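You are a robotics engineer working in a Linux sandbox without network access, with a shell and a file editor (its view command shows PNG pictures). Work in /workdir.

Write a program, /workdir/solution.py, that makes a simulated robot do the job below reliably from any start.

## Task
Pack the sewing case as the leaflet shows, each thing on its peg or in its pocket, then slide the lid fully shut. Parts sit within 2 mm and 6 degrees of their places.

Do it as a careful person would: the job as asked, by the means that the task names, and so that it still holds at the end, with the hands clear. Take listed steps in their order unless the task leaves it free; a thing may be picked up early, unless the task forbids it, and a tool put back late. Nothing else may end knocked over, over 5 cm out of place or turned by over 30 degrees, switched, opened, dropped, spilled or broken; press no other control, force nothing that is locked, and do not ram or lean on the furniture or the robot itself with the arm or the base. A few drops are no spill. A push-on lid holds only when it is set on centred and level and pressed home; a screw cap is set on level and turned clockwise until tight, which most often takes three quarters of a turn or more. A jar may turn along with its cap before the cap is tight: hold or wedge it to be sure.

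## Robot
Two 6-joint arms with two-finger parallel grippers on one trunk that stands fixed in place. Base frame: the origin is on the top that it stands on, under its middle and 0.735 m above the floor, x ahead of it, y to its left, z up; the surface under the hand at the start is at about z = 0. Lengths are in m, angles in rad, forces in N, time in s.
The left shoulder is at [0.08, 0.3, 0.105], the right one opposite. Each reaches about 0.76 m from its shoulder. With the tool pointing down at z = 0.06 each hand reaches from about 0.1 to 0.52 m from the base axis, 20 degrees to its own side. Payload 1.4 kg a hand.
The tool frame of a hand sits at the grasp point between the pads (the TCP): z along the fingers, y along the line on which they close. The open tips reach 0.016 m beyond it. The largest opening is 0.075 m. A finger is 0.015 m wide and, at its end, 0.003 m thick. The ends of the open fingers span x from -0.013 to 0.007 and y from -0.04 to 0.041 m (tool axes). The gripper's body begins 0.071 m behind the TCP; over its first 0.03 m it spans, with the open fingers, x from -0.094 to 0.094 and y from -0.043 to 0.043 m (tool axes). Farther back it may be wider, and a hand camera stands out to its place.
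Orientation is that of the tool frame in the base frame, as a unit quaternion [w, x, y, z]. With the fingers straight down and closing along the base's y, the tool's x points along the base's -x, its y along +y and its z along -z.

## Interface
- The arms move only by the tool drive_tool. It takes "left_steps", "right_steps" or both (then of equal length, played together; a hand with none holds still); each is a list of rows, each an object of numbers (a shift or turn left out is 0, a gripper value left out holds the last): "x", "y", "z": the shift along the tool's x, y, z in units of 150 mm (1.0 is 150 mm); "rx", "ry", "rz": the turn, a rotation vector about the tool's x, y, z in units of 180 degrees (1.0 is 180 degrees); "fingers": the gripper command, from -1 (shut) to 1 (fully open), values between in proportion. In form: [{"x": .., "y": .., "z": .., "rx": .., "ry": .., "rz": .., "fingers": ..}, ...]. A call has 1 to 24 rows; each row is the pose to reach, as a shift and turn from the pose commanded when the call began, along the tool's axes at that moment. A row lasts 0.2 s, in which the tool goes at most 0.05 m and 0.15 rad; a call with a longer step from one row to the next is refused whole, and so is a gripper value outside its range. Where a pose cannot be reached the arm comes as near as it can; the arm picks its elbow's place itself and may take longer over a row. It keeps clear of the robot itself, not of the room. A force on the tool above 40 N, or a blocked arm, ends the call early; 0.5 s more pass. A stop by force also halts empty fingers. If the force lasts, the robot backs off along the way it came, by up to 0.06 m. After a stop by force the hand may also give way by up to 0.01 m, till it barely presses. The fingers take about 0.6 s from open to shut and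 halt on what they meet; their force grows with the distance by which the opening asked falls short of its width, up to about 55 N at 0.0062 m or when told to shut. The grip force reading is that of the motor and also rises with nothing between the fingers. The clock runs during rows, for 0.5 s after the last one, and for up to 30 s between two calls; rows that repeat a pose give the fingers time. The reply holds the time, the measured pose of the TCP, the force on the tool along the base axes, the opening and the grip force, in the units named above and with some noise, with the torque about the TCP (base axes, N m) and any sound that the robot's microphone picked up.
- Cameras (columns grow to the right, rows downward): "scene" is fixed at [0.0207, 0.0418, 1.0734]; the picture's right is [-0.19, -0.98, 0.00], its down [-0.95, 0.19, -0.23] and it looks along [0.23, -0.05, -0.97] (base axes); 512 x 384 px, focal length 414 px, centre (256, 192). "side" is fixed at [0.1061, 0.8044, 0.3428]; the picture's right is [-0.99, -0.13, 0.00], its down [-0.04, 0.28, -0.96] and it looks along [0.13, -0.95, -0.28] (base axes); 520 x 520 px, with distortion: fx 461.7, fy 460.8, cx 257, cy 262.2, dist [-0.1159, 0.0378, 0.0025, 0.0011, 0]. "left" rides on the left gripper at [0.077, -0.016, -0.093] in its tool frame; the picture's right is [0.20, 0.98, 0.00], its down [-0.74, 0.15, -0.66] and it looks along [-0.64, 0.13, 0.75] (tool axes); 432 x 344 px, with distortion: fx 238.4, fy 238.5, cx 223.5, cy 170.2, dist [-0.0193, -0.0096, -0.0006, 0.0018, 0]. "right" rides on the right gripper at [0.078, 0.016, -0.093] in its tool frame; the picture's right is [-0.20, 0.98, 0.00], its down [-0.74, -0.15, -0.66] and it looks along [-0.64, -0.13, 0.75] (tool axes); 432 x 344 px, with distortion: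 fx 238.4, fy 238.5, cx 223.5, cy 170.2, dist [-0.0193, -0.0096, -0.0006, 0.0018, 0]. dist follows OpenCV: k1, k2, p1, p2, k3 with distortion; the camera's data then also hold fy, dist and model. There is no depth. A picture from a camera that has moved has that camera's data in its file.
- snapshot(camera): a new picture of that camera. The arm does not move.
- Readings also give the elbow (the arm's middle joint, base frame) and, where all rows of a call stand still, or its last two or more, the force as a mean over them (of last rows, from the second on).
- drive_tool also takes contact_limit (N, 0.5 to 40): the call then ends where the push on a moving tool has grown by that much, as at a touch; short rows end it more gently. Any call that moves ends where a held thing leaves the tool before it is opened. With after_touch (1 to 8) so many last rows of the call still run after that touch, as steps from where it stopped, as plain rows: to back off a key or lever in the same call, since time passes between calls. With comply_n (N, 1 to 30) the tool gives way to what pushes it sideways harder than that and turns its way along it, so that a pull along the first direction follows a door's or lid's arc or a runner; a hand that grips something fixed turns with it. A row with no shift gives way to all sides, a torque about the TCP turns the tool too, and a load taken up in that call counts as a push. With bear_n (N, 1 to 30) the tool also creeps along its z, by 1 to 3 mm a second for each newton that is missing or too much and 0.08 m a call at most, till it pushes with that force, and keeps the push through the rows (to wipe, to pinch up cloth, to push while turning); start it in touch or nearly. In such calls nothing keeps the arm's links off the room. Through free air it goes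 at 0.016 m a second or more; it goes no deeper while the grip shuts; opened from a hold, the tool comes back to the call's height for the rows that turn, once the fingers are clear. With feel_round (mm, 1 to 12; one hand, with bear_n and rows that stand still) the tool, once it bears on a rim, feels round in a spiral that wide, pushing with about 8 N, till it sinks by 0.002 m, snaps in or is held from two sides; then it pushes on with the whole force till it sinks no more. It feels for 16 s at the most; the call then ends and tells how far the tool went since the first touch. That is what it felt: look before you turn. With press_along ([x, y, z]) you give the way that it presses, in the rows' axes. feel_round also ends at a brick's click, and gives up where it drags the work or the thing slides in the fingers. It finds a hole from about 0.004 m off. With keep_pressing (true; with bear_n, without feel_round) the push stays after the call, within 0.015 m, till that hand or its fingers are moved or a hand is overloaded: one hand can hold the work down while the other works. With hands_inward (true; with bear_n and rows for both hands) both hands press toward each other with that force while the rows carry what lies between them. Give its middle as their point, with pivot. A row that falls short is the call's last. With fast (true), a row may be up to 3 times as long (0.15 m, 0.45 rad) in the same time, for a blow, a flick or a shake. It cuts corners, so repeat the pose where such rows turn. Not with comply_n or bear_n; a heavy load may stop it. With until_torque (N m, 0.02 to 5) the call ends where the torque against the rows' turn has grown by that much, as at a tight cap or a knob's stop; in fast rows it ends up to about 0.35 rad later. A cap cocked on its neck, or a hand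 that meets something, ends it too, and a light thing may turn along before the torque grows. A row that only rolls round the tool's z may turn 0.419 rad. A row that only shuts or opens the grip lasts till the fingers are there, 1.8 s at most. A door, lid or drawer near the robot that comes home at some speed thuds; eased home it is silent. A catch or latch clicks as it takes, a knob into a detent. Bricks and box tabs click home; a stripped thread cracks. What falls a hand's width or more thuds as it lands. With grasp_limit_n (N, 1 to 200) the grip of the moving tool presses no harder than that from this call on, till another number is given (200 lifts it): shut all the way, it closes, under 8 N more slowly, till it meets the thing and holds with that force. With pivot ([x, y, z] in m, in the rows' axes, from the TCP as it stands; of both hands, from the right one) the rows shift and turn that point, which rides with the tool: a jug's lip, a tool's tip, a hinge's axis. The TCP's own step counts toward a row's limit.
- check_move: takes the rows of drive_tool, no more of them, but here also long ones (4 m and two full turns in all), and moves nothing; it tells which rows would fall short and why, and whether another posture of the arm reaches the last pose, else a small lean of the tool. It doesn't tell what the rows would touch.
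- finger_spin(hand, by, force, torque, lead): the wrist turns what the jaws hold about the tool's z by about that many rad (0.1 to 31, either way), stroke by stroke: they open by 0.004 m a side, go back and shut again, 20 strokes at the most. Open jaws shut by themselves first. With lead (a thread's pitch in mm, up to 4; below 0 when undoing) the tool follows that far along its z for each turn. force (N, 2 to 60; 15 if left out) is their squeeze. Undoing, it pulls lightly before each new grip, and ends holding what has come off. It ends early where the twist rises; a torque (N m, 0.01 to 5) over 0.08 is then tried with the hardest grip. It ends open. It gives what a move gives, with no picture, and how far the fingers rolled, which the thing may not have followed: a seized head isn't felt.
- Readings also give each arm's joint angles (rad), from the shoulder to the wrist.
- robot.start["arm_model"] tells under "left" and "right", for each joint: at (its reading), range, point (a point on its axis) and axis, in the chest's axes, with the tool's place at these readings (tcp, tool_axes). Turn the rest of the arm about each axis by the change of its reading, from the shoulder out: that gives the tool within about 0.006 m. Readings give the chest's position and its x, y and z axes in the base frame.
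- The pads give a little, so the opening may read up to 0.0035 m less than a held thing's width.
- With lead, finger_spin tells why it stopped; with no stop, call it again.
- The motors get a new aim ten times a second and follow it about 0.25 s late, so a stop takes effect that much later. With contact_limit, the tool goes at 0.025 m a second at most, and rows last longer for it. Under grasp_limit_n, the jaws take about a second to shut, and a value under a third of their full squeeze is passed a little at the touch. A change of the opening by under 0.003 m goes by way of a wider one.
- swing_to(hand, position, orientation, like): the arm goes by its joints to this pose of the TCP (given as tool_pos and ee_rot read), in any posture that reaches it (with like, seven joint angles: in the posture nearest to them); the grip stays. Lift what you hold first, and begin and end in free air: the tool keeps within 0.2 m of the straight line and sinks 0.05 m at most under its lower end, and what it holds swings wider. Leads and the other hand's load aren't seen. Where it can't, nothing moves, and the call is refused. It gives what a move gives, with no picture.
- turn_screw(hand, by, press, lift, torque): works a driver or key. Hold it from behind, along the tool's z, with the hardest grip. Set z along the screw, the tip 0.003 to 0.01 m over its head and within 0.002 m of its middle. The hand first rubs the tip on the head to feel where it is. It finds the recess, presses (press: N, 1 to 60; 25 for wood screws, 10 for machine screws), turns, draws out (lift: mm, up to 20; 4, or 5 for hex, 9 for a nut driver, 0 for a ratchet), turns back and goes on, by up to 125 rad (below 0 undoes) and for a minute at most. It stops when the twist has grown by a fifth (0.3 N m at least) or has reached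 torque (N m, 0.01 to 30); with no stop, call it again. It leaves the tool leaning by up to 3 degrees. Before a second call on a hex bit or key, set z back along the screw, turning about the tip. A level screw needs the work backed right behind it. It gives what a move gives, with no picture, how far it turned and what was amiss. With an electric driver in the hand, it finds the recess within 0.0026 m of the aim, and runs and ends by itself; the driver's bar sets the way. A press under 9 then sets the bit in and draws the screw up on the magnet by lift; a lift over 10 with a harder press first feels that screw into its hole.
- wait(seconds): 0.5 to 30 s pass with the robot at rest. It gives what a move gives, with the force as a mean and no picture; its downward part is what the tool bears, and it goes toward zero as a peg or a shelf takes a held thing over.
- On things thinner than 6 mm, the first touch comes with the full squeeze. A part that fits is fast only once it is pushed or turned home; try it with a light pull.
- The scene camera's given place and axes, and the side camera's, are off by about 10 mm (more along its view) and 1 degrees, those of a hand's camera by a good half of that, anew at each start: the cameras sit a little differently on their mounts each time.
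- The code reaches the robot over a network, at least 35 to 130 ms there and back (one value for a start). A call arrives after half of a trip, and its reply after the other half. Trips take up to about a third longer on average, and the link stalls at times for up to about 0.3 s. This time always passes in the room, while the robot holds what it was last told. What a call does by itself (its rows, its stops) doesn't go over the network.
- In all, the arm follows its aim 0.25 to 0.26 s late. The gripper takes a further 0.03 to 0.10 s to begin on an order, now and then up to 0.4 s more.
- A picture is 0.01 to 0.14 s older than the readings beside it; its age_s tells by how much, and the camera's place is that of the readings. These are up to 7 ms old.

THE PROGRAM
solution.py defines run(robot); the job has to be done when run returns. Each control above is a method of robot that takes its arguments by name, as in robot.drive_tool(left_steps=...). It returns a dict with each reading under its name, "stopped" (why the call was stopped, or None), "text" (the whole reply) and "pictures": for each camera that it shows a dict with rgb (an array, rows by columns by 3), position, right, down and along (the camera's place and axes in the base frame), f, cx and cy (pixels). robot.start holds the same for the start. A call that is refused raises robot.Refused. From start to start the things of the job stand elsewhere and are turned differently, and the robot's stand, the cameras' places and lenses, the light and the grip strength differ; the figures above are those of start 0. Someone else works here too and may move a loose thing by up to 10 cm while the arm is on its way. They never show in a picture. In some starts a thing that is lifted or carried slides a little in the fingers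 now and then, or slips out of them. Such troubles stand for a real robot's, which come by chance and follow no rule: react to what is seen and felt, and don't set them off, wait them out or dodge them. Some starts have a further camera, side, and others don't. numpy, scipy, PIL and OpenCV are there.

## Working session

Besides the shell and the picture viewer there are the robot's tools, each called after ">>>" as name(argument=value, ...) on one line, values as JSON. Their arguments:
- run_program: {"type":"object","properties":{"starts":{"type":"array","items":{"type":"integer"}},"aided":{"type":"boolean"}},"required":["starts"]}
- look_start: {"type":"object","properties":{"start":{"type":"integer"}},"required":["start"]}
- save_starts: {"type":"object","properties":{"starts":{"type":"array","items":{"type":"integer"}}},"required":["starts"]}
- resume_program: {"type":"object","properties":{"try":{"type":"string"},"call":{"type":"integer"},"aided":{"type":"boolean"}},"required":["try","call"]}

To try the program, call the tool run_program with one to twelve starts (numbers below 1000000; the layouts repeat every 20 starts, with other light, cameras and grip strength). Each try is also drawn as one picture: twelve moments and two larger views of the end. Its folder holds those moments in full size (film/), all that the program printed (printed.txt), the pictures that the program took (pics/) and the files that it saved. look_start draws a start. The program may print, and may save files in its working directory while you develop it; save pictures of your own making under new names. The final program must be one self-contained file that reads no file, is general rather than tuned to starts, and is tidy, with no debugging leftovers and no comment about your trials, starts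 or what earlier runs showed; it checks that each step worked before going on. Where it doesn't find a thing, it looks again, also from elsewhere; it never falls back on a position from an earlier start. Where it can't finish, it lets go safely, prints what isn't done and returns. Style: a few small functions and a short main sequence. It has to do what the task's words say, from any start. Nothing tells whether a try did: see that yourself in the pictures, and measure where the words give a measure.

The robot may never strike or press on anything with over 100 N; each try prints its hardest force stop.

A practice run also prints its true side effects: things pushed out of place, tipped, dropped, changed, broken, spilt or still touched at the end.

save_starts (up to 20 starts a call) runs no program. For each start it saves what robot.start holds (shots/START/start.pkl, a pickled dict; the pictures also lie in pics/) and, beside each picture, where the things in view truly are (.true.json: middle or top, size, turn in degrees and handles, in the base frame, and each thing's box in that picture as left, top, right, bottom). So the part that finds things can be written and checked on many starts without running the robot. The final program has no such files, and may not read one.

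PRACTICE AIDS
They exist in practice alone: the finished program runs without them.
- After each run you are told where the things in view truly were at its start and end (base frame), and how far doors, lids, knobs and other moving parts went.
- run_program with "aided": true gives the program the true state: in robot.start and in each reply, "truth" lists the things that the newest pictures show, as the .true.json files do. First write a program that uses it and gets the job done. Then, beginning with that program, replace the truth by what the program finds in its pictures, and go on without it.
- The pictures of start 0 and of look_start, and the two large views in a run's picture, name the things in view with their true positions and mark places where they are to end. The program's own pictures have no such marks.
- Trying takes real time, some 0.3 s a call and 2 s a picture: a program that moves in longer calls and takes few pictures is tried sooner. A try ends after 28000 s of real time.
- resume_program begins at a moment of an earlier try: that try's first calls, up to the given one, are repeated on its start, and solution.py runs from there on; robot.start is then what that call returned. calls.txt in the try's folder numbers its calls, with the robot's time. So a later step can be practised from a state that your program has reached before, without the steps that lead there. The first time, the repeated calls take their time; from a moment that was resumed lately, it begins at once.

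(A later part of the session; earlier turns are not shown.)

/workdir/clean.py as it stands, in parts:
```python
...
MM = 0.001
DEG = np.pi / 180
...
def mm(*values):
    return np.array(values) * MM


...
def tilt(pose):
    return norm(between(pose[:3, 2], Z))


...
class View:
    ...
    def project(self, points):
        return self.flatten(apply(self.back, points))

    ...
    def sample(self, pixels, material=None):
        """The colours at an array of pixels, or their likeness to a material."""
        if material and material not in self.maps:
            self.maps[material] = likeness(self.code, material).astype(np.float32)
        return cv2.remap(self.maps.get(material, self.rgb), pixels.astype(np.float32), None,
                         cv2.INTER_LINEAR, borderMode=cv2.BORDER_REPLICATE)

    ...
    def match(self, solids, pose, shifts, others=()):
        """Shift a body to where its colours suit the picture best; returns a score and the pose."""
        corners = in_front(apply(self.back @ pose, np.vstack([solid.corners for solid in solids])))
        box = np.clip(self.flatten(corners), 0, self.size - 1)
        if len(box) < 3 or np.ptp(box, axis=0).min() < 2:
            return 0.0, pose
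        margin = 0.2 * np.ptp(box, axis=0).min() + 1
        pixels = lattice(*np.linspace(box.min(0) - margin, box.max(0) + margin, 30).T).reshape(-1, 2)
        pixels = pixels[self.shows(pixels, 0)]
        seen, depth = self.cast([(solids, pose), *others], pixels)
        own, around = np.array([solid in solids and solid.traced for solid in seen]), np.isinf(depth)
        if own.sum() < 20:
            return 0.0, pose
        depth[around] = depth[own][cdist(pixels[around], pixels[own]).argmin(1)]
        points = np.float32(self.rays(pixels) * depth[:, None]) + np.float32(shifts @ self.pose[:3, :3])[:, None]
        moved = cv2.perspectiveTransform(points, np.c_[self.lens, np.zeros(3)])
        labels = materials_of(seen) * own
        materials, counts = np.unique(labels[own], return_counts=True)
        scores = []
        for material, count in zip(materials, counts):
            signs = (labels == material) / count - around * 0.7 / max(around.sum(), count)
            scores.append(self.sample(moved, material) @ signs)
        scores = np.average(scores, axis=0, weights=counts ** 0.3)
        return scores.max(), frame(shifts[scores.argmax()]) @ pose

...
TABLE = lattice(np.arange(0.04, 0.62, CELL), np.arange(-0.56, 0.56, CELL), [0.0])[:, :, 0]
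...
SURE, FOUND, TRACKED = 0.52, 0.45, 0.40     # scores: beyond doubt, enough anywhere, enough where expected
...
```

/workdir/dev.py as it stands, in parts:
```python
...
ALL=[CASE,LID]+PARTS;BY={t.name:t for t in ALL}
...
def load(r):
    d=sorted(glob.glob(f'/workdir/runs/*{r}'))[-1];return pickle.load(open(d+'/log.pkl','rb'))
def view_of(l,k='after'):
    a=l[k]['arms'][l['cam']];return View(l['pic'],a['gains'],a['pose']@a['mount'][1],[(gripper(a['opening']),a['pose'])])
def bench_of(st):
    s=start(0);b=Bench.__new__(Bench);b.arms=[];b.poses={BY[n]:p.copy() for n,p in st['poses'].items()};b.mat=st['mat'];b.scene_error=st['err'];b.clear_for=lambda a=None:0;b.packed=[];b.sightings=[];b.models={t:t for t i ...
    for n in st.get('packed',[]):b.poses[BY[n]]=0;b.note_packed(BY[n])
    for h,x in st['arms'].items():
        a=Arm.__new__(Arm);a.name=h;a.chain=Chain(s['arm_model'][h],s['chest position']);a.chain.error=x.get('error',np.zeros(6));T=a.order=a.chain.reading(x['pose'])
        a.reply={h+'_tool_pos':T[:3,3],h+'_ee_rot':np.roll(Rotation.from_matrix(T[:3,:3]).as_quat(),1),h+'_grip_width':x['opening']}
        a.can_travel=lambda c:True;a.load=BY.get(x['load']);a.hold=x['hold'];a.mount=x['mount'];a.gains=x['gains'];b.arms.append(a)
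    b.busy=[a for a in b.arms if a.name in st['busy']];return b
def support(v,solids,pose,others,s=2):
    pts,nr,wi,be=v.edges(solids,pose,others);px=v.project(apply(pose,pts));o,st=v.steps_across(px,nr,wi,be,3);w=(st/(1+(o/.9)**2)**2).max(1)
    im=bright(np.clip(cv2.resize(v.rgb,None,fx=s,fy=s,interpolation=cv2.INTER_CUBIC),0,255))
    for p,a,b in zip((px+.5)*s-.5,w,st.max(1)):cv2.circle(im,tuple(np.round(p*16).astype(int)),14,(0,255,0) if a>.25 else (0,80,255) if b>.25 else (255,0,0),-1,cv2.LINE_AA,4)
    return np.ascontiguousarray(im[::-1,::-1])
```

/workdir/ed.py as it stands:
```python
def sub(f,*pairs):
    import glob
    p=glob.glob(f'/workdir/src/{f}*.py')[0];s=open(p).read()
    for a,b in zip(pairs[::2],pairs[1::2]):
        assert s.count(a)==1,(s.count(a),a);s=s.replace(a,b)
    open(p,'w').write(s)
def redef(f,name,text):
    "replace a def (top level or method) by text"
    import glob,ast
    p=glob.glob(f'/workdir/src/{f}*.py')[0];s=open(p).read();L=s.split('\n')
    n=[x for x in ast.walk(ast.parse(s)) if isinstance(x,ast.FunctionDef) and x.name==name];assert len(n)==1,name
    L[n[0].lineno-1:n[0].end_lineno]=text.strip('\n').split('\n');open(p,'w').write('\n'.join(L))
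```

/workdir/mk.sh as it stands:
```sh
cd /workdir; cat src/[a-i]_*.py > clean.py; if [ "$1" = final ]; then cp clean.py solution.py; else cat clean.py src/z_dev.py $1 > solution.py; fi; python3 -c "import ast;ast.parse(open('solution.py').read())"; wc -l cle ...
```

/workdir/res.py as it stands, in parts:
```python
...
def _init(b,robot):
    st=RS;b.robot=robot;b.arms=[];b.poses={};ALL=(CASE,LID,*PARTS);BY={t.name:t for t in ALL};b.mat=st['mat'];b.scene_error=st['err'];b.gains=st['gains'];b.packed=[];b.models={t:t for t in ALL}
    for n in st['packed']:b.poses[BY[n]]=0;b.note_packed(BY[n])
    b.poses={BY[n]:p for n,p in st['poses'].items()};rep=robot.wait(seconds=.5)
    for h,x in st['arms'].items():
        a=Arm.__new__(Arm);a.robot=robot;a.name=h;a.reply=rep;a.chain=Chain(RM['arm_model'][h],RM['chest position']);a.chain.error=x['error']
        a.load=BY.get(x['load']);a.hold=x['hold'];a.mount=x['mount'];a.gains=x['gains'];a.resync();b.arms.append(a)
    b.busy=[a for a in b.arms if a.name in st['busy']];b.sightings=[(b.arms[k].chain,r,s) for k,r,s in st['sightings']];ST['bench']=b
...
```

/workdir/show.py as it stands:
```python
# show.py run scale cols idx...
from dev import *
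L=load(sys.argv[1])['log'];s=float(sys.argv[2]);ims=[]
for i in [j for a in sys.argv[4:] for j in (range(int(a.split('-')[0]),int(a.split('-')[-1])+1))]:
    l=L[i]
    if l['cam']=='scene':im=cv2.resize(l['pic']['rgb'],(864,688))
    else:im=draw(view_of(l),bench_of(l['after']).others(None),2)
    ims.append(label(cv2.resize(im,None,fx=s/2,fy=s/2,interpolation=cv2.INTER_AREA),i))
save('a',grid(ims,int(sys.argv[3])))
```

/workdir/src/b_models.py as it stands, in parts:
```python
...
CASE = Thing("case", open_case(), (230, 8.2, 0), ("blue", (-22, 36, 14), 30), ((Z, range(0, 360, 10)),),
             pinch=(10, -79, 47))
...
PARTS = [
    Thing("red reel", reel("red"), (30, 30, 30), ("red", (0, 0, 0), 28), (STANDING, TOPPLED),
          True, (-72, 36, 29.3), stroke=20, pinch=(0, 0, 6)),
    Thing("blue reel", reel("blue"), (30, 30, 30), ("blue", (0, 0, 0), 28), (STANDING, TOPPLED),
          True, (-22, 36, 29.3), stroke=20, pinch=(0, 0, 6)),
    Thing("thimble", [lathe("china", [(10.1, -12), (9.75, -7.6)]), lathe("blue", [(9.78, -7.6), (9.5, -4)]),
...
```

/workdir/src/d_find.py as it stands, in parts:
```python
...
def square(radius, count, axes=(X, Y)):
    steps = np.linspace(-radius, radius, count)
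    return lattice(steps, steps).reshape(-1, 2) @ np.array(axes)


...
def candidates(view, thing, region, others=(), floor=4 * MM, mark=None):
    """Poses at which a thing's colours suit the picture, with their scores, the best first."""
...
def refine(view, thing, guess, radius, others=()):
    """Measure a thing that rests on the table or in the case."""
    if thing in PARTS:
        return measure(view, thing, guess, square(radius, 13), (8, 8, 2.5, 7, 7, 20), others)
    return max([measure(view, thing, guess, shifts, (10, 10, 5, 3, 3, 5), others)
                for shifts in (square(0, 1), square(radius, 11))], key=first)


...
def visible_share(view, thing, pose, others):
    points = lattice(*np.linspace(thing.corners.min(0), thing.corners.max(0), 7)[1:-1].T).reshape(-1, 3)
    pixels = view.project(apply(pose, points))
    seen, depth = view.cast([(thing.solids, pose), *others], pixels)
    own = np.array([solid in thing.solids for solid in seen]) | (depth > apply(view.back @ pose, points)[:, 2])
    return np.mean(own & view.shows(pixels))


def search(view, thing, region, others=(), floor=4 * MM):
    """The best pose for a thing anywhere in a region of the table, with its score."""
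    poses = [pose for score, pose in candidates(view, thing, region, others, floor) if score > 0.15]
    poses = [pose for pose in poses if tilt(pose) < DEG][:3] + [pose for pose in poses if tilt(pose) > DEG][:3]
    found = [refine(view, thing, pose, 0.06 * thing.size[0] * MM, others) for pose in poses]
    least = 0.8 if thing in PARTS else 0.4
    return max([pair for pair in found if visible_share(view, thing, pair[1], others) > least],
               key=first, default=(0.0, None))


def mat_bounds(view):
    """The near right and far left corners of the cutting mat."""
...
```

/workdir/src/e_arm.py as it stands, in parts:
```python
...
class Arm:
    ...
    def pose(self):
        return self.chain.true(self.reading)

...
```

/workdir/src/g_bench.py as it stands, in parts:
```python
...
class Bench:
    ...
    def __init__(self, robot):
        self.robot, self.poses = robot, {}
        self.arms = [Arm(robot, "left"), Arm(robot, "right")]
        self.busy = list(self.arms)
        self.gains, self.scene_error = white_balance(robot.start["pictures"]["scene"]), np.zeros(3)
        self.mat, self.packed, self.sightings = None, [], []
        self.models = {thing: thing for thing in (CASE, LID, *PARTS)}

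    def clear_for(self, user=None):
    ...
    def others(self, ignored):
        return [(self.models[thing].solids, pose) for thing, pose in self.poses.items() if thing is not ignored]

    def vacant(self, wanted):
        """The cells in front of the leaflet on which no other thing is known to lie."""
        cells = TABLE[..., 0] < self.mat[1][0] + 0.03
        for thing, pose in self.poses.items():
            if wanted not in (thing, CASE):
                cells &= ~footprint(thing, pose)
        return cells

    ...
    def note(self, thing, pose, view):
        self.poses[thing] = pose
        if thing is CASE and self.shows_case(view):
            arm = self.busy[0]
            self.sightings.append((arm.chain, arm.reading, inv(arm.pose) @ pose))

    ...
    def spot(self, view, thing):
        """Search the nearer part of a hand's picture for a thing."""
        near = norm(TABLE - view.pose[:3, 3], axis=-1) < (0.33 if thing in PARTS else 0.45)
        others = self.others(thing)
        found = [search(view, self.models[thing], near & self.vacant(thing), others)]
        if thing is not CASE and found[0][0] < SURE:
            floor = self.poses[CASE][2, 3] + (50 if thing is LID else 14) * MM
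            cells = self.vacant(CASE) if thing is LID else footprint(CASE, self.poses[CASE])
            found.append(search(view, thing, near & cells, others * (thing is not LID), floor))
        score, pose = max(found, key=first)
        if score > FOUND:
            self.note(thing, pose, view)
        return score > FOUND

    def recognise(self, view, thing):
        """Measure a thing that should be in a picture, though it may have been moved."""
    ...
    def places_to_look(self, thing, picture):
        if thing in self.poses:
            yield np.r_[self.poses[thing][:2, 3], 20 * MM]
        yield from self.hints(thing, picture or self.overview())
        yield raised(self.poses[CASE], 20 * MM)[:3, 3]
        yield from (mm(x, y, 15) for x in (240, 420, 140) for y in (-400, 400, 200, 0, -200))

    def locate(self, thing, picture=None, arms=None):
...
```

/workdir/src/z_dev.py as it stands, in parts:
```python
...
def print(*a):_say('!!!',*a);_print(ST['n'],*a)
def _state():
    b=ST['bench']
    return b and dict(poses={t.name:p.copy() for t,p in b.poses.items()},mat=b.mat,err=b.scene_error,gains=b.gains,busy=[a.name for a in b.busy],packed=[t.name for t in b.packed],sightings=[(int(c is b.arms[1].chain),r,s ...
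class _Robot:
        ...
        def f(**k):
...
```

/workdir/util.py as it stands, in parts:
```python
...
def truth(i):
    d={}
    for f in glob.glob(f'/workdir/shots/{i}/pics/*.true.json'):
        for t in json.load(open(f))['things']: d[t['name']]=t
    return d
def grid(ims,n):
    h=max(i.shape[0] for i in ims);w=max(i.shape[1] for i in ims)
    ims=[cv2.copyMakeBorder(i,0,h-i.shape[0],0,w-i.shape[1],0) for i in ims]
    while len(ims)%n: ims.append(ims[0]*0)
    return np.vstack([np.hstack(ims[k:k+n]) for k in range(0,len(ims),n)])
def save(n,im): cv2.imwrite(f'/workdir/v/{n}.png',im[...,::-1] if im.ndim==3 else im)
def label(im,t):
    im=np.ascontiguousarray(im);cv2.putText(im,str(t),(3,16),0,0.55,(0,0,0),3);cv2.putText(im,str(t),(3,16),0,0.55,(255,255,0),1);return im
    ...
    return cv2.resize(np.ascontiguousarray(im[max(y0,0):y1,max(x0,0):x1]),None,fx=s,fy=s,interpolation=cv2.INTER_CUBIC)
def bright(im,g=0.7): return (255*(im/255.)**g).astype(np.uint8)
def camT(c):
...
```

View /workdir/v/a.png

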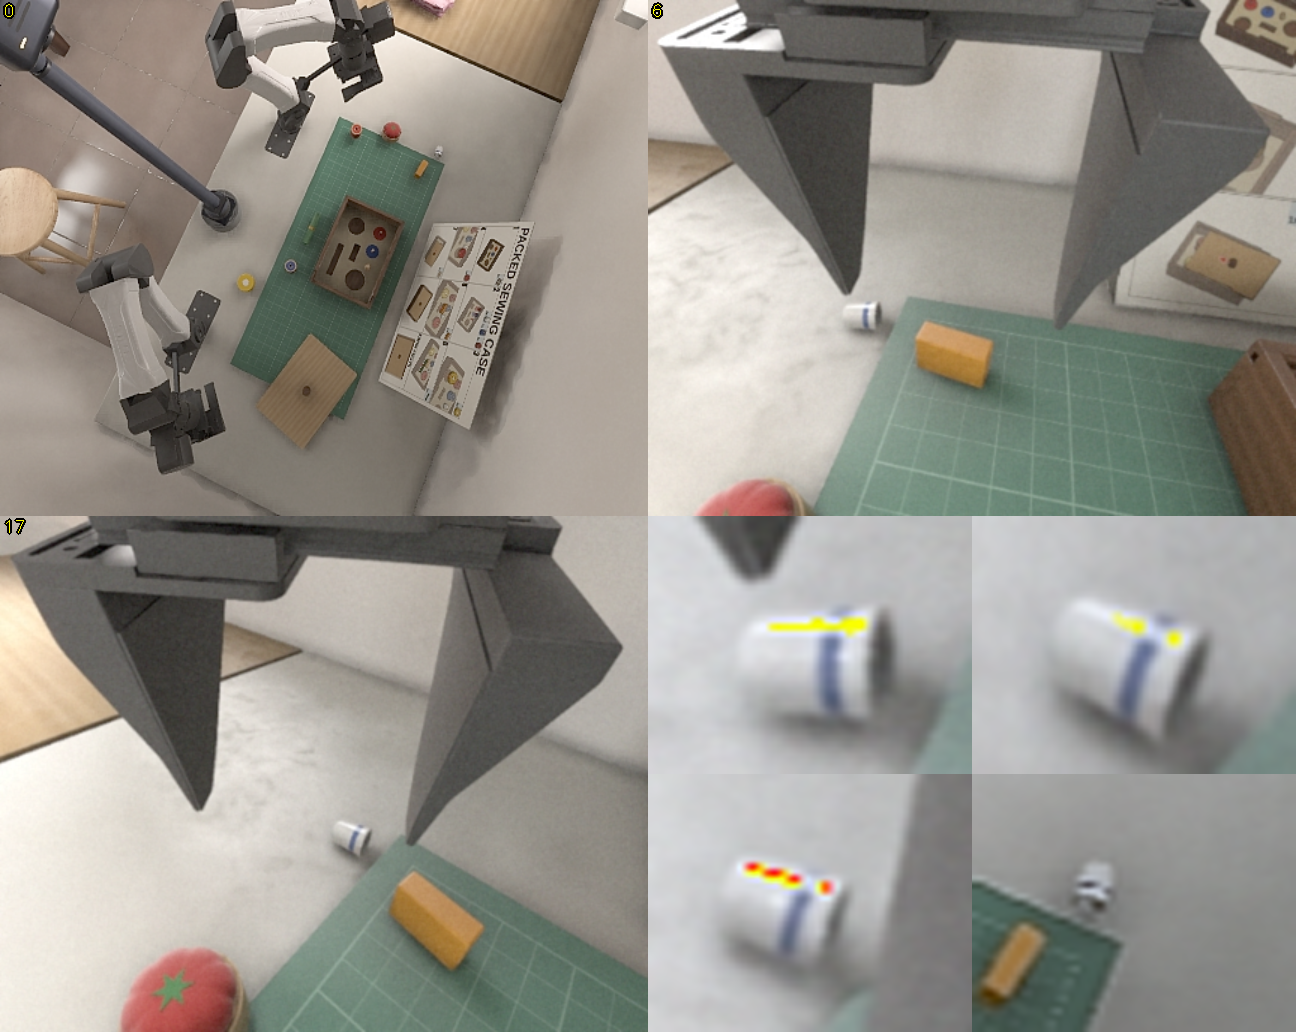

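```bash
cd /workdir && sed -i 's/def bright(im,g=0.7): return (255\*(im\/255.)\*\*g)/def bright(im,g=0.7): return (255*(np.clip(im,0,255)\/255.)**g)/' util.py; cat pb.py; ls runs; python3 - <<'E'
from dev import *
for k in range(20):
    t={x['name']:x for x in truth(k)} if isinstance(truth(k),list) else truth(k)
    print(k,t['china thimble']['centre'] if 'china thimble' in t else None,end='; ')
E
```

```text
# part search benchmark on logged pictures
from dev import *
from multiprocessing import Pool
def job(a):
    run,i=a;l=LOGS[run][i];v=view_of(l);b=bench_of(l['after']);b.note=lambda *a:0;out=[];tr=l['truth'];arm=l['after']['arms'][l['cam']]
    if arm['load']:
        t=BY[arm['load']]
        if t is CASE:return out
        s,h=refine_held(v,t,arm['pose'],l['before']['arms'][l['cam']]['hold'],b.others(t));return [('held',t.name,s,run,i,0)]
    for t in [LID]+PARTS:
        if TN[t.name] not in tr:continue
        x=tr[TN[t.name]];c=np.array(x['centre']);near=norm(TABLE-v.pose[:3,3],axis=-1)<(.33 if t in PARTS else .6)
        if t in PARTS and (np.abs(apply(inv(b.poses[CASE]),c)[:2])<[.115,.083]).all():continue
        s,p=search(v,t,near&b.vacant(t),b.others(t))
        P=frame(c,rot(Z*(x['yaw']+90*(t.name=='needle case'))*DEG))
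        vis=visible_share(v,t,P,b.others(t))>.95 and norm(c-v.pose[:3,3])<.3
        if s and norm(p[:2,3]-c[:2])<.025:out.append(('true',t.name,s,run,i,abs(tilt(p)/DEG-min(x['tilt'],abs(90-x['tilt']) if t.name=='needle case' else 999))))
        else:
            if s:out.append(('false',t.name,s,run,i,0))
            if vis:out.append(('miss',t.name,0,run,i,0))
    return out
LOGS={r:load(r)['log'] for r in sys.argv[1:]};J=[]
for r,L in LOGS.items():
    seen=[]
    for i,l in enumerate(L):
        if l['cam']=='scene':continue
        p=l['after']['arms'][l['cam']]['pose']
        if not any(norm(q[:3,3]-p[:3,3])<.015 and norm(q-p)<.15 for q in seen):seen.append(p);J.append((r,i))
with Pool(2) as p:R=sum(p.map(job,J,1),[])
for t in [LID]+PARTS:
    f=lambda k:sorted([r for r in R if r[:2]==(k,t.name)],key=lambda r:r[2]);w=lambda r:'%.2f@%s:%d'%(r[2],r[3].split('start')[1],r[4])
    T=f('true');print(t.name,len(T),'med %.2f'%(T[len(T)//2][2] if T else 0),'low',*map(w,T[:3]),'| false',*map(w,f('false')[-3:]),'| miss',*[w(r)[5:] for r in f('miss')][:5],'| held',*map(w,f('held')[:2]),'| tilt',*['%d:'%r[5]+w(r) for r in T if r[5]>7][:5])
002_start10
003_start0
004_start0
004_start1
005_start16
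007_start11
007_start8
007_start9
008_start11
008_start8
008_start9
009_start0
010_start0
011_start0
012_start0
012_start2
013_start10
013_start20
014_start20
015_start20
016_start20
017_start20
018_start20
019_start20
020_start20
021_start10
021_start19
021_start8
021_start9
0 [0.407, 0.167, 0.018]; 1 [0.238, 0.223, 0.018]; 2 [0.346, 0.188, 0.018]; 3 [0.288, 0.278, 0.018]; 4 [0.157, 0.039, 0.018]; 5 [0.15, 0.134, 0.018]; 6 [0.343, 0.332, 0.018]; 7 [0.109, 0.007, 0.012]; 8 [0.471, 0.395, 0.009]; 9 [0.201, -0.047, 0.018]; 10 [0.345, 0.111, 0.018]; 11 [0.251, 0.132, 0.018]; 12 [0.378, 0.164, 0.018]; 13 [0.447, 0.294, 0.018]; 14 [0.267, 0.167, 0.018]; 15 [0.283, 0.347, 0.018]; 16 [0.479, 0.179, 0.018]; 17 [0.295, 0.117, 0.018]; 18 [0.252, 0.05, 0.018]; 19 [0.212, 0.174, 0.018]; 
```

```bash
cd /workdir && export OMP_NUM_THREADS=1; R="013_start20 021_start10 021_start19 021_start8 021_start9"; time python3 pb.py $R; python3 - <<'E'
from ed import *
sub('c_','''        materials, counts = np.unique(labels[own], return_counts=True)
        scores = []
        for material, count in zip(materials, counts):
            signs = (labels == material) / count - around * 0.7 / max(around.sum(), count)
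            scores.append(self.sample(moved, material) @ signs)
        scores = np.average(scores, axis=0, weights=counts ** 0.3)
''','''        scores, weights = [], []
        for material, count in zip(*np.unique(labels[own], return_counts=True)):
            like = self.sample(moved, material)
            outside = like @ around / max(around.sum(), count)
            scores.append(like @ (labels == material) / count - 0.7 * outside)
            weights.append(count ** 0.3 * (1.05 - outside.mean()))
        scores = np.average(scores, axis=0, weights=weights)
''')
E
python3 pb.py $R
```

```text
lid 31 med 0.63 low 0.55@20:34 0.55@19:9 0.57@10:42 | false 0.55@19:35 0.60@20:1 0.61@9:1 | miss 20:49 | held 0.46@19:41 0.47@19:42 | tilt
red reel 13 med 0.66 low 0.52@8:13 0.57@8:22 0.60@9:1 | false 0.28@10:6 0.40@8:7 0.43@8:9 | miss | held 0.63@20:11 0.65@20:10 | tilt
blue reel 11 med 0.63 low 0.45@8:4 0.54@10:5 0.56@19:5 | false 0.17@8:16 0.51@19:1 0.54@8:1 | miss 8:1 8:14 | held 0.55@9:13 0.59@9:12 | tilt
thimble 11 med 0.73 low 0.53@19:17 0.66@10:6 0.66@10:1 | false 0.33@19:4 0.35@8:23 0.37@8:7 | miss 8:6 8:17 | held 0.64@20:18 0.70@9:16 | tilt
tape 14 med 0.74 low 0.65@9:21 0.70@8:14 0.71@8:4 | false 0.13@20:8 0.16@8:22 0.17@10:5 | miss 20:83 | held 0.58@9:23 0.60@19:23 | tilt
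pincushion 14 med 0.66 low 0.56@20:7 0.56@20:25 0.61@20:6 | false 0.32@9:2 0.34@20:5 0.36@19:5 | miss | held 0.61@20:26 0.61@10:25 | tilt
wax 17 med 0.78 low 0.53@8:7 0.64@19:29 0.64@19:31 | false 0.24@19:3 0.26@20:77 0.27@20:78 | miss | held 0.71@19:30 0.71@9:31 | tilt 92:0.53@8:7 178:0.64@19:31
needle case 19 med 0.72 low 0.46@8:5 0.52@10:5 0.63@9:29 | false 0.26@19:21 0.26@9:1 0.31@19:4 | miss | held 0.53@9:35 0.55@20:36 | tilt 9:0.73@8:14 10:0.75@19:6
lid 31 med 0.63 low 0.55@20:34 0.55@19:9 0.57@10:42 | false 0.55@19:35 0.60@20:1 0.61@9:1 | miss 20:49 | held 0.46@19:41 0.47@19:42 | tilt
red reel 13 med 0.66 low 0.52@8:13 0.57@8:22 0.60@9:1 | false 0.28@10:6 0.40@8:7 0.43@8:9 | miss | held 0.63@20:11 0.65@20:10 | tilt
blue reel 11 med 0.63 low 0.44@8:4 0.54@10:5 0.56@19:5 | false 0.17@8:16 0.51@19:1 0.54@8:1 | miss 8:1 8:14 | held 0.57@9:13 0.60@9:12 | tilt
thimble 12 med 0.73 low 0.44@8:17 0.53@19:17 0.66@10:6 | false 0.28@20:92 0.29@8:2 0.41@8:7 | miss 8:6 | held 0.64@20:18 0.70@9:16 | tilt
tape 14 med 0.81 low 0.69@9:21 0.73@20:4 0.73@9:3 | false 0.12@9:15 0.13@8:22 0.17@10:5 | miss 20:83 | held 0.58@9:23 0.60@19:23 | tilt
pincushion 14 med 0.66 low 0.56@20:7 0.56@20:25 0.62@20:6 | false 0.34@20:5 0.34@19:13 0.35@19:5 | miss | held 0.60@10:25 0.61@20:26 | tilt
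wax 17 med 0.78 low 0.53@8:7 0.64@19:29 0.64@19:31 | false 0.24@19:3 0.26@20:77 0.27@20:78 | miss | held 0.71@19:30 0.71@9:31 | tilt 92:0.53@8:7 178:0.64@19:31
needle case 19 med 0.73 low 0.46@8:5 0.52@10:5 0.65@9:4 | false 0.23@20:4 0.25@9:1 0.31@19:4 | miss | held 0.53@9:35 0.55@20:36 | tilt 9:0.73@8:14 10:0.76@19:6
real	1m58.008s
user	3m40.828s
sys	0m11.855s
```

```bash
cd /workdir && cat > sp.py <<'E'
# sp.py run:pic:thing ... : zoomed search results
from dev import *
ims=[]
for a in sys.argv[1:]:
    r,i,n=a.split(':');l=load(r)['log'][int(i)];t=[x for x in ALL if x.name.startswith(n)][0];v=view_of(l);b=bench_of(l['after'])
    near=norm(TABLE-v.pose[:3,3],axis=-1)<.33
    s,p=search(v,t,near&b.vacant(t),b.others(t));C=candidates(v,t,near&b.vacant(t),b.others(t))
    if p is None:p=C[0][1]
    print(a,'%.2f'%s,(p[:3,3]*1000).round(),'t%.0f'%(tilt(p)/DEG),'colour %.2f'%v.match(t.solids,p,square(0,1),b.others(t))[0],['%.2f(%d,%d)'%(c[0],*c[1][:2,3]*1000) for c in C[:4]])
    im=support(v,t.solids,p,b.others(t),6);u=(v.size-1-v.project(p[:3,3])+.5)*6
    ims.append(label(cv2.getRectSubPix(im,(400,400),tuple(map(float,u))),a[9:]))
save('a',grid(ims,3))
E
python3 sp.py 021_start8:6:th 021_start8:17:th 021_start8:7:th 021_start8:9:red 021_start8:7:wax 021_start8:5:nee
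```

```text
021_start8:6:th 0.19 [358. 384.  16.] t0 colour 0.33 ['0.56(495,244)', '0.51(493,263)', '0.45(499,259)', '0.44(449,397)']
021_start8:17:th 0.44 [456. 400.  13.] t91 colour 0.48 ['0.45(458,388)', '0.43(460,400)', '0.42(453,401)', '0.39(457,390)']
021_start8:7:th 0.41 [445. 404.  14.] t87 colour 0.42 ['0.43(456,404)', '0.42(454,392)', '0.40(447,405)', '0.39(457,396)']
021_start8:9:red 0.43 [307. 402.  19.] t89 colour 0.62 ['0.51(308,413)', '0.50(308,410)', '0.48(308,410)', '0.46(308,410)']
021_start8:7:wax 0.53 [426. 326.  26.] t93 colour 0.62 ['0.59(425,324)', '0.58(428,326)', '0.56(432,331)', '0.56(428,324)']
021_start8:5:nee 0.46 [225.  56.  11.] t2 colour 0.31 ['0.35(228,56)', '0.33(228,56)', '0.32(226,56)', '0.29(230,56)']
```

View /workdir/v/a.png

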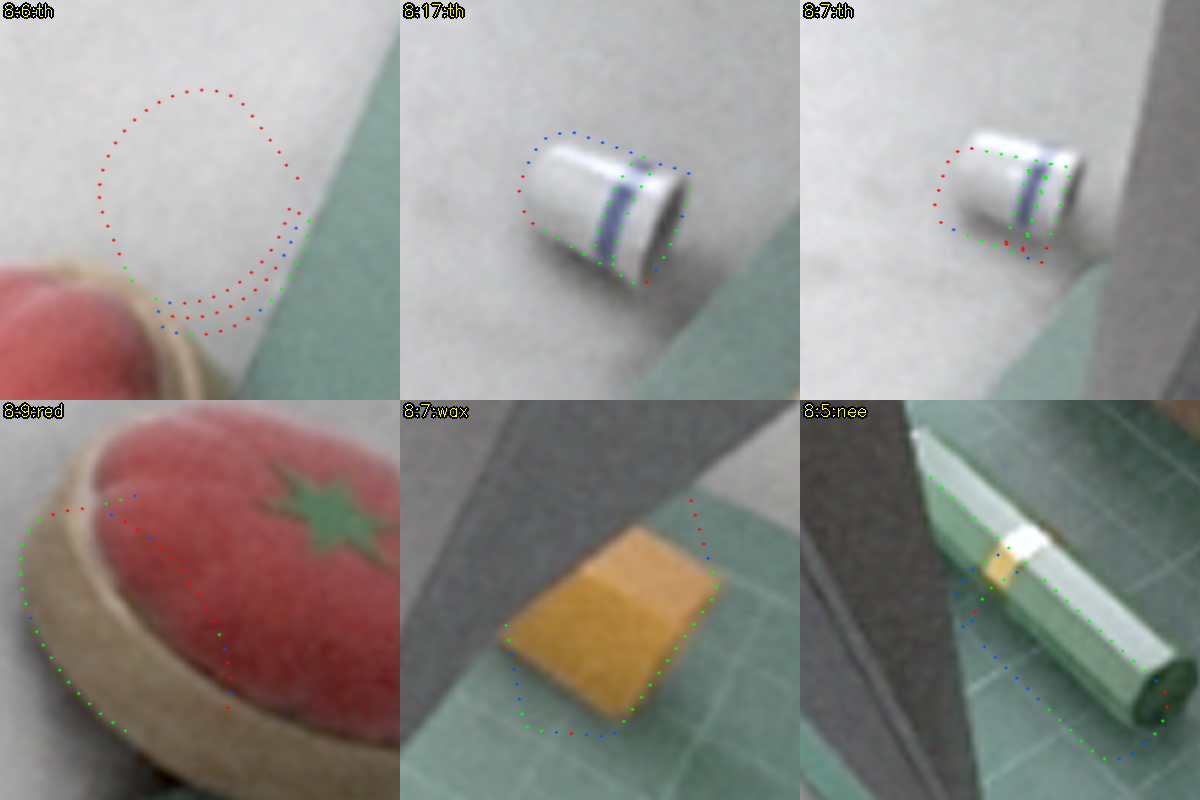

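```bash
cd /workdir && export OMP_NUM_THREADS=1; python3 - <<'E'
from ed import *
redef('d_','search','''
def search(view, thing, region, others=(), floor=4 * MM):
    """The best pose for a thing anywhere in a region of the table, with its score."""
    least = 0.8 if thing in PARTS else 0.4
    poses = [pose for score, pose in candidates(view, thing, region, others, floor)
             if score > 0.15 and visible_share(view, thing, pose, others) > least - 0.1]
    poses = [pose for pose in poses if tilt(pose) < DEG][:3] + [pose for pose in poses if tilt(pose) > DEG][:4]
    found = [refine(view, thing, pose, 0.06 * thing.size[0] * MM, others) for pose in poses]
    return max([pair for pair in found if visible_share(view, thing, pair[1], others) > least],
               key=first, default=(0.0, None))
''')
sub('g_','''        if score > FOUND:
            self.note(thing, pose, view)
        return score > FOUND''','''        if score > FOUND:
            self.note(thing, pose, view)
        elif score > self.leads.get(thing, [GLIMPSED])[0]:
            self.leads[thing] = score, pose[:3, 3]
        return score > FOUND''',
'''        self.mat, self.packed, self.sightings = None, [], []
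''','''        self.mat, self.packed, self.sightings = None, [], []
        self.leads = {}     # doubtful sightings that deserve a closer look: score and place
''',
'''        yield from (mm(x, y, 15) for x in (240, 420, 140) for y in (-400, 400, 200, 0, -200))
''','''        for y, x in product((-400, 400, 200, 0, -200), (240, 420, 140)):
            if thing in self.leads:
                yield self.leads[thing][1]
                del self.leads[thing]
            yield mm(x, y, 15)
''','''        self.poses[thing] = pose
        if thing is CASE and self.shows_case''','''        self.poses[thing] = pose
        self.leads.pop(thing, None)
        if thing is CASE and self.shows_case''')
E
sed -i "s/b.packed=\[\];b.models/b.packed=[];b.leads={};b.models/; s/a.hold=x\['hold'\];/a.hold=x['hold'];a.source=x.get('source');/" res.py; sed -i "s/b.packed=\[\];/b.packed=[];b.leads={};/" dev.py; sed -i "s/hold=a.hold,/hold=a.hold,source=a.source,/" src/z_dev.py; python3 sp.py 021_start8:6:th 021_start8:17:th; sh mk.sh
```

```text
021_start8:6:th 0.42 [449. 397.  14.] t84 colour 0.44 ['0.56(495,244)', '0.51(493,263)', '0.45(499,259)', '0.44(449,397)']
021_start8:17:th 0.44 [456. 400.  13.] t91 colour 0.48 ['0.45(458,388)', '0.43(460,400)', '0.42(453,401)', '0.39(457,390)']
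1553 clean.py
```

>>> run_program(starts=[28,17,7,14,5,39], aided=true)

```text
start 28: the program ran to its end; ended at 341 s after 194 calls; force stops 0; side effects: none; picture: runs/022_start28/film.png
truly, at the start (base frame, m): wooden sewing case middle [0.371, 0.05, 0.035], turned -90.0 degrees; red cotton reel middle [0.242, 0.344, 0.021], turned -106.0 degrees; blue cotton reel middle [0.228, -0.051, 0.021], turned -176.0 degrees; china thimble middle [0.471, 0.395, 0.009], turned 179.0 degrees; tomato pincushion middle [0.331, 0.386, 0.02], turned -5.0 degrees; round pocket tape middle [0.137, -0.135, 0.011], turned -83.0 degrees; beeswax block middle [0.444, 0.322, 0.02], turned 81.0 degrees; green needle case middle [0.236, 0.06, 0.014], turned -178.0 degrees; sliding lid middle [0.388, -0.305, 0.019], turned -105.0 degrees; sewing case project board middle [0.341, 0.02, 0.003], turned -90.0 degrees; sewing case leaflet middle [0.635, 0.004, 0.133], turned -88.0 degrees
truly, at the end (base frame, m): wooden sewing case middle [0.371, 0.05, 0.035], turned -90.0 degrees; red cotton reel middle [0.407, 0.122, 0.035], turned 166.0 degrees; blue cotton reel middle [0.408, 0.072, 0.035], turned -99.0 degrees; china thimble middle [0.481, 0.417, 0.012], turned 126.0 degrees; tomato pincushion middle [0.331, 0.386, 0.02], turned -5.0 degrees; round pocket tape middle [0.137, -0.135, 0.011], turned -83.0 degrees; beeswax block middle [0.444, 0.322, 0.02], turned 81.0 degrees; green needle case middle [0.236, 0.06, 0.014], turned -178.0 degrees; sliding lid middle [0.388, -0.305, 0.019], turned -105.0 degrees; sewing case project board middle [0.341, 0.02, 0.003], turned -90.0 degrees
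193 Stopped because the thimble is nowhere to be seen. Not in place: thimble, tape, pincushion, wax, needle case, lid.

start 17: the program ran to its end; ended at 612 s after 373 calls; force stops 0; side effects: none; picture: runs/022_start17/film.png
truly, at the start (base frame, m): wooden sewing case middle [0.391, -0.011, 0.035], turned 0.0 degrees; red cotton reel middle [0.197, 0.276, 0.015], turned 28.0 degrees; blue cotton reel middle [0.282, -0.465, 0.021], turned -86.0 degrees; china thimble middle [0.295, 0.117, 0.018], turned 7.0 degrees; tomato pincushion middle [0.232, 0.165, 0.023], turned 108.0 degrees; round pocket tape middle [0.222, -0.412, 0.017], turned 76.0 degrees; beeswax block middle [0.53, 0.162, 0.014], turned -125.0 degrees; green needle case middle [0.246, -0.093, 0.014], turned -152.0 degrees; sliding lid middle [0.403, -0.417, 0.019], turned -88.0 degrees; sewing case project board middle [0.352, -0.13, 0.003], turned -88.0 degrees; sewing case leaflet middle [0.635, -0.11, 0.133], turned -90.0 degrees
truly, at the end (base frame, m): wooden sewing case middle [0.371, -0.015, 0.035], turned -86.0 degrees; red cotton reel middle [0.402, 0.06, 0.035], turned -39.0 degrees; blue cotton reel middle [0.406, 0.01, 0.035], turned -51.0 degrees; china thimble middle [0.413, -0.031, 0.032], turned -165.0 degrees; tomato pincushion middle [0.398, -0.075, 0.029], turned -38.0 degrees; round pocket tape middle [0.339, 0.047, 0.023], turned 49.0 degrees; beeswax block middle [0.365, -0.015, 0.026], turned 94.0 degrees; green needle case middle [0.328, -0.054, 0.022], turned -133.0 degrees; sliding lid middle [0.372, -0.019, 0.066], turned -86.0 degrees; sewing case project board middle [0.352, -0.13, 0.003], turned -88.0 degrees

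start 7: the program ran to its end; ended at 346 s after 195 calls; force stops 0; side effects: none; picture: runs/022_start7/film.png
truly, at the start (base frame, m): wooden sewing case middle [0.385, -0.03, 0.035], turned -90.0 degrees; red cotton reel middle [0.44, 0.156, 0.021], turned 98.0 degrees; blue cotton reel middle [0.288, -0.182, 0.021], turned 16.0 degrees; china thimble middle [0.109, 0.007, 0.012], turned 143.0 degrees; tomato pincushion middle [0.363, 0.228, 0.023], turned 135.0 degrees; round pocket tape middle [0.147, -0.124, 0.011], turned -125.0 degrees; beeswax block middle [0.254, 0.058, 0.02], turned -28.0 degrees; green needle case middle [0.25, -0.02, 0.014], turned -175.0 degrees; sliding lid middle [0.398, -0.317, 0.019], turned -5.0 degrees; sewing case project board middle [0.355, -0.06, 0.003], turned -90.0 degrees; sewing case leaflet middle [0.64, -0.073, 0.133], turned -92.0 degrees
truly, at the end (base frame, m): wooden sewing case middle [0.385, -0.03, 0.035], turned -90.0 degrees; red cotton reel middle [0.421, 0.042, 0.035], turned 19.0 degrees; blue cotton reel middle [0.421, -0.008, 0.035], turned -26.0 degrees; china thimble middle [0.109, 0.007, 0.012], turned 143.0 degrees; tomato pincushion middle [0.363, 0.228, 0.023], turned 135.0 degrees; round pocket tape middle [0.147, -0.124, 0.011], turned -125.0 degrees; beeswax block middle [0.254, 0.058, 0.02], turned -28.0 degrees; green needle case middle [0.25, -0.02, 0.014], turned -175.0 degrees; sliding lid middle [0.398, -0.317, 0.019], turned -5.0 degrees; sewing case project board middle [0.355, -0.06, 0.003], turned -90.0 degrees
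193 Stopped because the thimble is nowhere to be seen. Not in place: thimble, tape, pincushion, wax, needle case, lid.

start 14: the program ran to its end; ended at 564 s after 358 calls; force stops 0; side effects: none; picture: runs/022_start14/film.png
truly, at the start (base frame, m): wooden sewing case middle [0.415, -0.2, 0.035], turned -99.0 degrees; red cotton reel middle [0.302, 0.248, 0.019], turned 118.0 degrees; blue cotton reel middle [0.124, -0.031, 0.015], turned 177.0 degrees; china thimble middle [0.267, 0.167, 0.018], turned -74.0 degrees; tomato pincushion middle [0.349, 0.046, 0.023], turned -164.0 degrees; round pocket tape middle [0.204, -0.141, 0.017], turned -86.0 degrees; beeswax block middle [0.36, 0.309, 0.014], turned -49.0 degrees; green needle case middle [0.25, -0.07, 0.014], turned 157.0 degrees; sliding lid middle [0.427, -0.439, 0.019], turned 173.0 degrees; sewing case project board middle [0.355, -0.11, 0.003], turned -90.0 degrees; sewing case leaflet middle [0.647, -0.1, 0.133], turned -91.0 degrees; folded pink t-shirt middle [0.247, 0.695, 0.031], turned -89.0 degrees; folded pink t-shirt middle [0.25, 0.699, 0.01], turned -91.0 degrees
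truly, at the end (base frame, m): wooden sewing case middle [0.415, -0.2, 0.035], turned -99.0 degrees; red cotton reel middle [0.462, -0.135, 0.035], turned 97.0 degrees; blue cotton reel middle [0.454, -0.183, 0.035], turned 92.0 degrees; china thimble middle [0.451, -0.227, 0.032], turned -141.0 degrees; tomato pincushion middle [0.426, -0.264, 0.029], turned -129.0 degrees; round pocket tape middle [0.398, -0.132, 0.023], turned 158.0 degrees; beeswax block middle [0.409, -0.199, 0.026], turned -99.0 degrees; green needle case middle [0.364, -0.228, 0.022], turned -9.0 degrees; sliding lid middle [0.414, -0.203, 0.066], turned -99.0 degrees; folded pink t-shirt middle [0.247, 0.695, 0.031], turned -89.0 degrees; folded pink t-shirt middle [0.25, 0.699, 0.01], turned -91.0 degrees; sewing case project board middle [0.355, -0.11, 0.003], turned -90.0 degrees; black lower mast middle [0.189, -0.402, -0.314], turned -90.0 degrees; silver upper mast middle [0.189, -0.348, -0.312], turned -90.0 degrees
195 Trying again: the left arm stopped: stopped in row 2 (left hand): the held thing left the tool; the commanded pose is now the measured one
299 Trying again: the right arm stopped: stopped in row 5 (right hand): the held thing left the tool; the commanded pose is now the measured one

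start 5: the program ran to its end; ended at 1969 s after 1957 calls; force stops 0; side effects: none; picture: runs/022_start5/film.png
truly, at the start (base frame, m): wooden sewing case middle [0.36, 0.013, 0.035], turned -106.0 degrees; red cotton reel middle [0.393, 0.23, 0.021], turned 89.0 degrees; blue cotton reel middle [0.123, -0.021, 0.018], turned -119.0 degrees; china thimble middle [0.15, 0.134, 0.018], turned -131.0 degrees; tomato pincushion middle [0.435, 0.332, 0.021], turned 155.0 degrees; round pocket tape middle [0.182, -0.154, 0.017], turned 126.0 degrees; beeswax block middle [0.139, 0.218, 0.019], turned -129.0 degrees; green needle case middle [0.196, 0.021, 0.014], turned -178.0 degrees; sliding lid middle [0.357, -0.271, 0.019], turned -82.0 degrees; sewing case project board middle [0.3, -0.022, 0.003], turned -91.0 degrees; sewing case leaflet middle [0.591, 0.009, 0.133], turned -92.0 degrees
truly, at the end (base frame, m): wooden sewing case middle [0.36, 0.013, 0.035], turned -106.0 degrees; red cotton reel middle [0.414, 0.072, 0.035], turned -13.0 degrees; blue cotton reel middle [0.4, 0.024, 0.035], turned -164.0 degrees; china thimble middle [0.393, -0.018, 0.032], turned -125.0 degrees; tomato pincushion middle [0.363, -0.053, 0.029], turned -7.0 degrees; round pocket tape middle [0.35, 0.083, 0.023], turned 38.0 degrees; beeswax block middle [0.139, 0.218, 0.019], turned -129.0 degrees; green needle case middle [0.196, 0.021, 0.014], turned -178.0 degrees; sliding lid middle [0.357, -0.271, 0.019], turned -82.0 degrees; folded pink t-shirt middle [0.197, 0.795, 0.031], turned -89.0 degrees; folded pink t-shirt middle [0.2, 0.799, 0.01], turned -91.0 degrees; sewing case project board middle [0.3, -0.022, 0.003], turned -91.0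 degrees
367 Trying again: the wax does not stay where it was seen
556 Trying again: the wax does not stay where it was seen
735 Trying again: the wax does not stay where it was seen
906 Trying again: the wax does not stay where it was seen
1084 Trying again: the wax does not stay where it was seen
1263 Trying again: the wax does not stay where it was seen
1448 Trying again: the wax does not stay where it was seen
1606 Trying again: the wax does not stay where it was seen
1782 Trying again: the wax does not stay where it was seen
1956 Trying again: the wax does not stay where it was seen
1956 Stopped because the wax would not go into its place. Not in place: wax, needle case, lid.

start 39: the program ran to its end; ended at 767 s after 468 calls; force stops 0; side effects: none; picture: runs/022_start39/film.png
truly, at the start (base frame, m): wooden sewing case middle [0.355, -0.032, 0.035], turned -89.0 degrees; red cotton reel middle [0.18, 0.125, 0.021], turned -121.0 degrees; blue cotton reel middle [0.239, -0.115, 0.021], turned 16.0 degrees; china thimble middle [0.212, 0.174, 0.018], turned -177.0 degrees; tomato pincushion middle [0.486, 0.202, 0.022], turned -34.0 degrees; round pocket tape middle [0.197, -0.262, 0.017], turned 114.0 degrees; beeswax block middle [0.399, 0.312, 0.008], turned 20.0 degrees; green needle case middle [0.22, -0.025, 0.014], turned -179.0 degrees; sliding lid middle [0.379, -0.327, 0.019], turned 89.0 degrees; sewing case leaflet middle [0.625, -0.146, 0.133], turned -90.0 degrees; sewing case project board middle [0.326, -0.063, 0.003], turned -89.0 degrees
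truly, at the end (base frame, m): wooden sewing case middle [0.356, -0.032, 0.035], turned -89.0 degrees; red cotton reel middle [0.39, 0.041, 0.035], turned -156.0 degrees; blue cotton reel middle [0.391, -0.009, 0.035], turned 14.0 degrees; china thimble middle [0.396, -0.05, 0.032], turned 113.0 degrees; tomato pincushion middle [0.379, -0.094, 0.029], turned -108.0 degrees; round pocket tape middle [0.326, 0.03, 0.023], turned 81.0 degrees; beeswax block middle [0.35, -0.032, 0.026], turned -88.0 degrees; green needle case middle [0.311, -0.069, 0.022], turned -177.0 degrees; sliding lid middle [0.354, -0.326, 0.019], turned 85.0 degrees; folded pink t-shirt middle [0.247, 0.745, 0.031], turned -89.0 degrees; sewing case project board middle [0.326, -0.063, 0.003], turned -89.0 degrees
257 Trying again: the case is not where it was
280 Trying again: the case is not where it was
304 Trying again: the case is not where it was
328 Trying again: the case is not where it was
352 Trying again: the right arm stopped: stopped in row 5 (right hand): the held thing left the tool; the commanded pose is now the measured one
368 Trying again: the right arm stopped: stopped in row 5 (right hand): the held thing left the tool; the commanded pose is now the measured one
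386 Trying again: the case is not where it was
410 Trying again: the case is not where it was
435 Trying again: the case is not where it was
460 Trying again: the case is not where it was
460 Stopped because the lid would not go into its place. Not in place: lid.
```

```bash
cd /workdir; for s in 28 7; do grep -E "thimble True" runs/022_start$s/trace.txt | head -1; sed -n '/===== thimble/,$p' runs/022_start$s/trace.txt | grep -v " case\|cal " | cut -c1-100 | head -24; echo; done;  sed -n '/===== wax/,$p' runs/022_start5/trace.txt | grep -v " case\|cal " | cut -c1-100 | head -14
```

```text
 45   spot thimble True 0.50 [456.3 401.7  12.5] h-172 t86.7
100 ===== thimble cpu 35
101  grip left [455.6 407.2  21.5] h-82 t38.0 open 36
103 pic 21 left
103   spot wax True 0.86 [429.6 330.5  17.5] h82 t1.3
103   spot thimble True 0.59 [456.3 404.2  12.8] h-171 t89.8
104  grip left [455.5 409.6  21.9] h-81 t38.0 open 36
109    settle 3 [-0.4 -0.5  0.1]
110  took thimble w 16.7 [-1.5 -0.  10.5] axis [-52.5   0. ]
112 pic 22 left
112   held 0.47 [-6.7  0.3 19. ] axis [-59.4   0.4]
112  rest [458.2 432.7  23.2] h150 t44.0
120  grip left [474.1 425.4  22. ] h150 t4.5 open 36
122 pic 23 left
122   spot thimble False 0.39 [474.  425.4  10.2] h60 t15.6
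122   track thimble False 0.38 [474.  425.4  10.2] h60 t15.6
122 locate thimble
125 pic 24 left
125   spot thimble False 0.32 [474.  425.4  10.2] h60 t15.6
127 pic 25 scene
131 pic 26 left
136 pic 27 right
139 pic 28 right
143 pic 29 left
143   spot thimble False 0.33 [474.  425.4  10.2] h60 t15.6

 68   spot thimble True 0.48 [110.5  13.9  14.9] h1 t1.0
121 ===== thimble cpu 44
122  grip right [110.5  12.3  26.8] h-90 t10.0 open 36
124 pic 28 right
124   spot thimble False 0.32 [110.5  13.9  14.9] h1 t1.0
124   track thimble False 0.32 [110.5  13.9  14.9] h1 t1.0
124 locate thimble
127 pic 29 right
127   spot thimble False 0.34 [110.5  13.9  14.9] h1 t1.0
130 pic 30 scene
133 pic 31 left
137 pic 32 left
140 pic 33 left
144 pic 34 right
147 pic 35 right
150 pic 36 right
150   spot thimble False 0.31 [110.5  13.9  14.9] h1 t1.0
154 pic 37 left
157 pic 38 left
160 pic 39 left
163 pic 40 left
166 pic 41 left
171 pic 42 left
174 pic 43 left
177 pic 44 left

179 ===== wax cpu 48
182  grip right [132.  221.6  29. ] h-125 t35.4 open 25
185 pic 31 right
185   spot wax True 0.68 [131.1 221.2  24.9] h51 t17.1
207  grip left [131.6 217.6  37.7] h146 t27.2 open 56
209 pic 32 left
209   spot wax True 0.82 [126.9 215.6  20.1] h50 t4.6
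238  grip left [129.3 213.6  33.6] h140 t20.0 open 56
240 pic 33 left
240   spot wax True 0.85 [127.9 216.4  21.4] h51 t12.1
283  grip left [128.6 213.2  34.6] h144 t23.3 open 56
285 pic 34 left
285   spot wax True 0.83 [127.7 215.6  19.8] h49 t7.0
325  grip left [129.9 213.8  33. ] h139 t23.0 open 56
```

```bash
cd /workdir && python3 sp.py 022_start28:21:th 022_start28:23:th 022_start28:24:th 022_start7:28:th 022_start7:29:th && cp v/a.png v/b.png && python3 show.py 022_start28 1 3 21 22 23 && cp v/a.png v/c.png && python3 show.py 022_start5 1 3 31 32 33 && python3 -c "
import cv2,numpy as np
a=[cv2.imread('v/%s.png'%k) for k in 'bca'];cv2.imwrite('v/a.png',np.vstack([cv2.resize(x,(1200,int(x.shape[0]*1200/x.shape[1]))) for x in a]))"
```

```text
022_start28:21:th 0.59 [456. 404.  13.] t90 colour 0.64 ['0.54(456,404)', '0.50(456,392)', '0.44(459,392)', '0.41(453,403)']
022_start28:23:th 0.39 [467. 427.  14.] t2 colour 0.34 ['0.37(410,398)', '0.36(406,398)', '0.35(402,398)', '0.35(409,395)']
022_start28:24:th 0.32 [467. 428.  15.] t2 colour 0.29 ['0.31(497,277)', '0.28(466,428)', '0.24(503,272)', '0.22(457,421)']
022_start7:28:th 0.32 [117.   8.  15.] t2 colour 0.27 ['0.27(116,8)', '0.19(113,0)', '0.18(107,-11)', '0.17(106,0)']
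022_start7:29:th 0.34 [120.   8.  15.] t0 colour 0.31 ['0.29(120,6)', '0.20(124,-4)', '0.20(133,-13)', '0.19(127,-2)']
```

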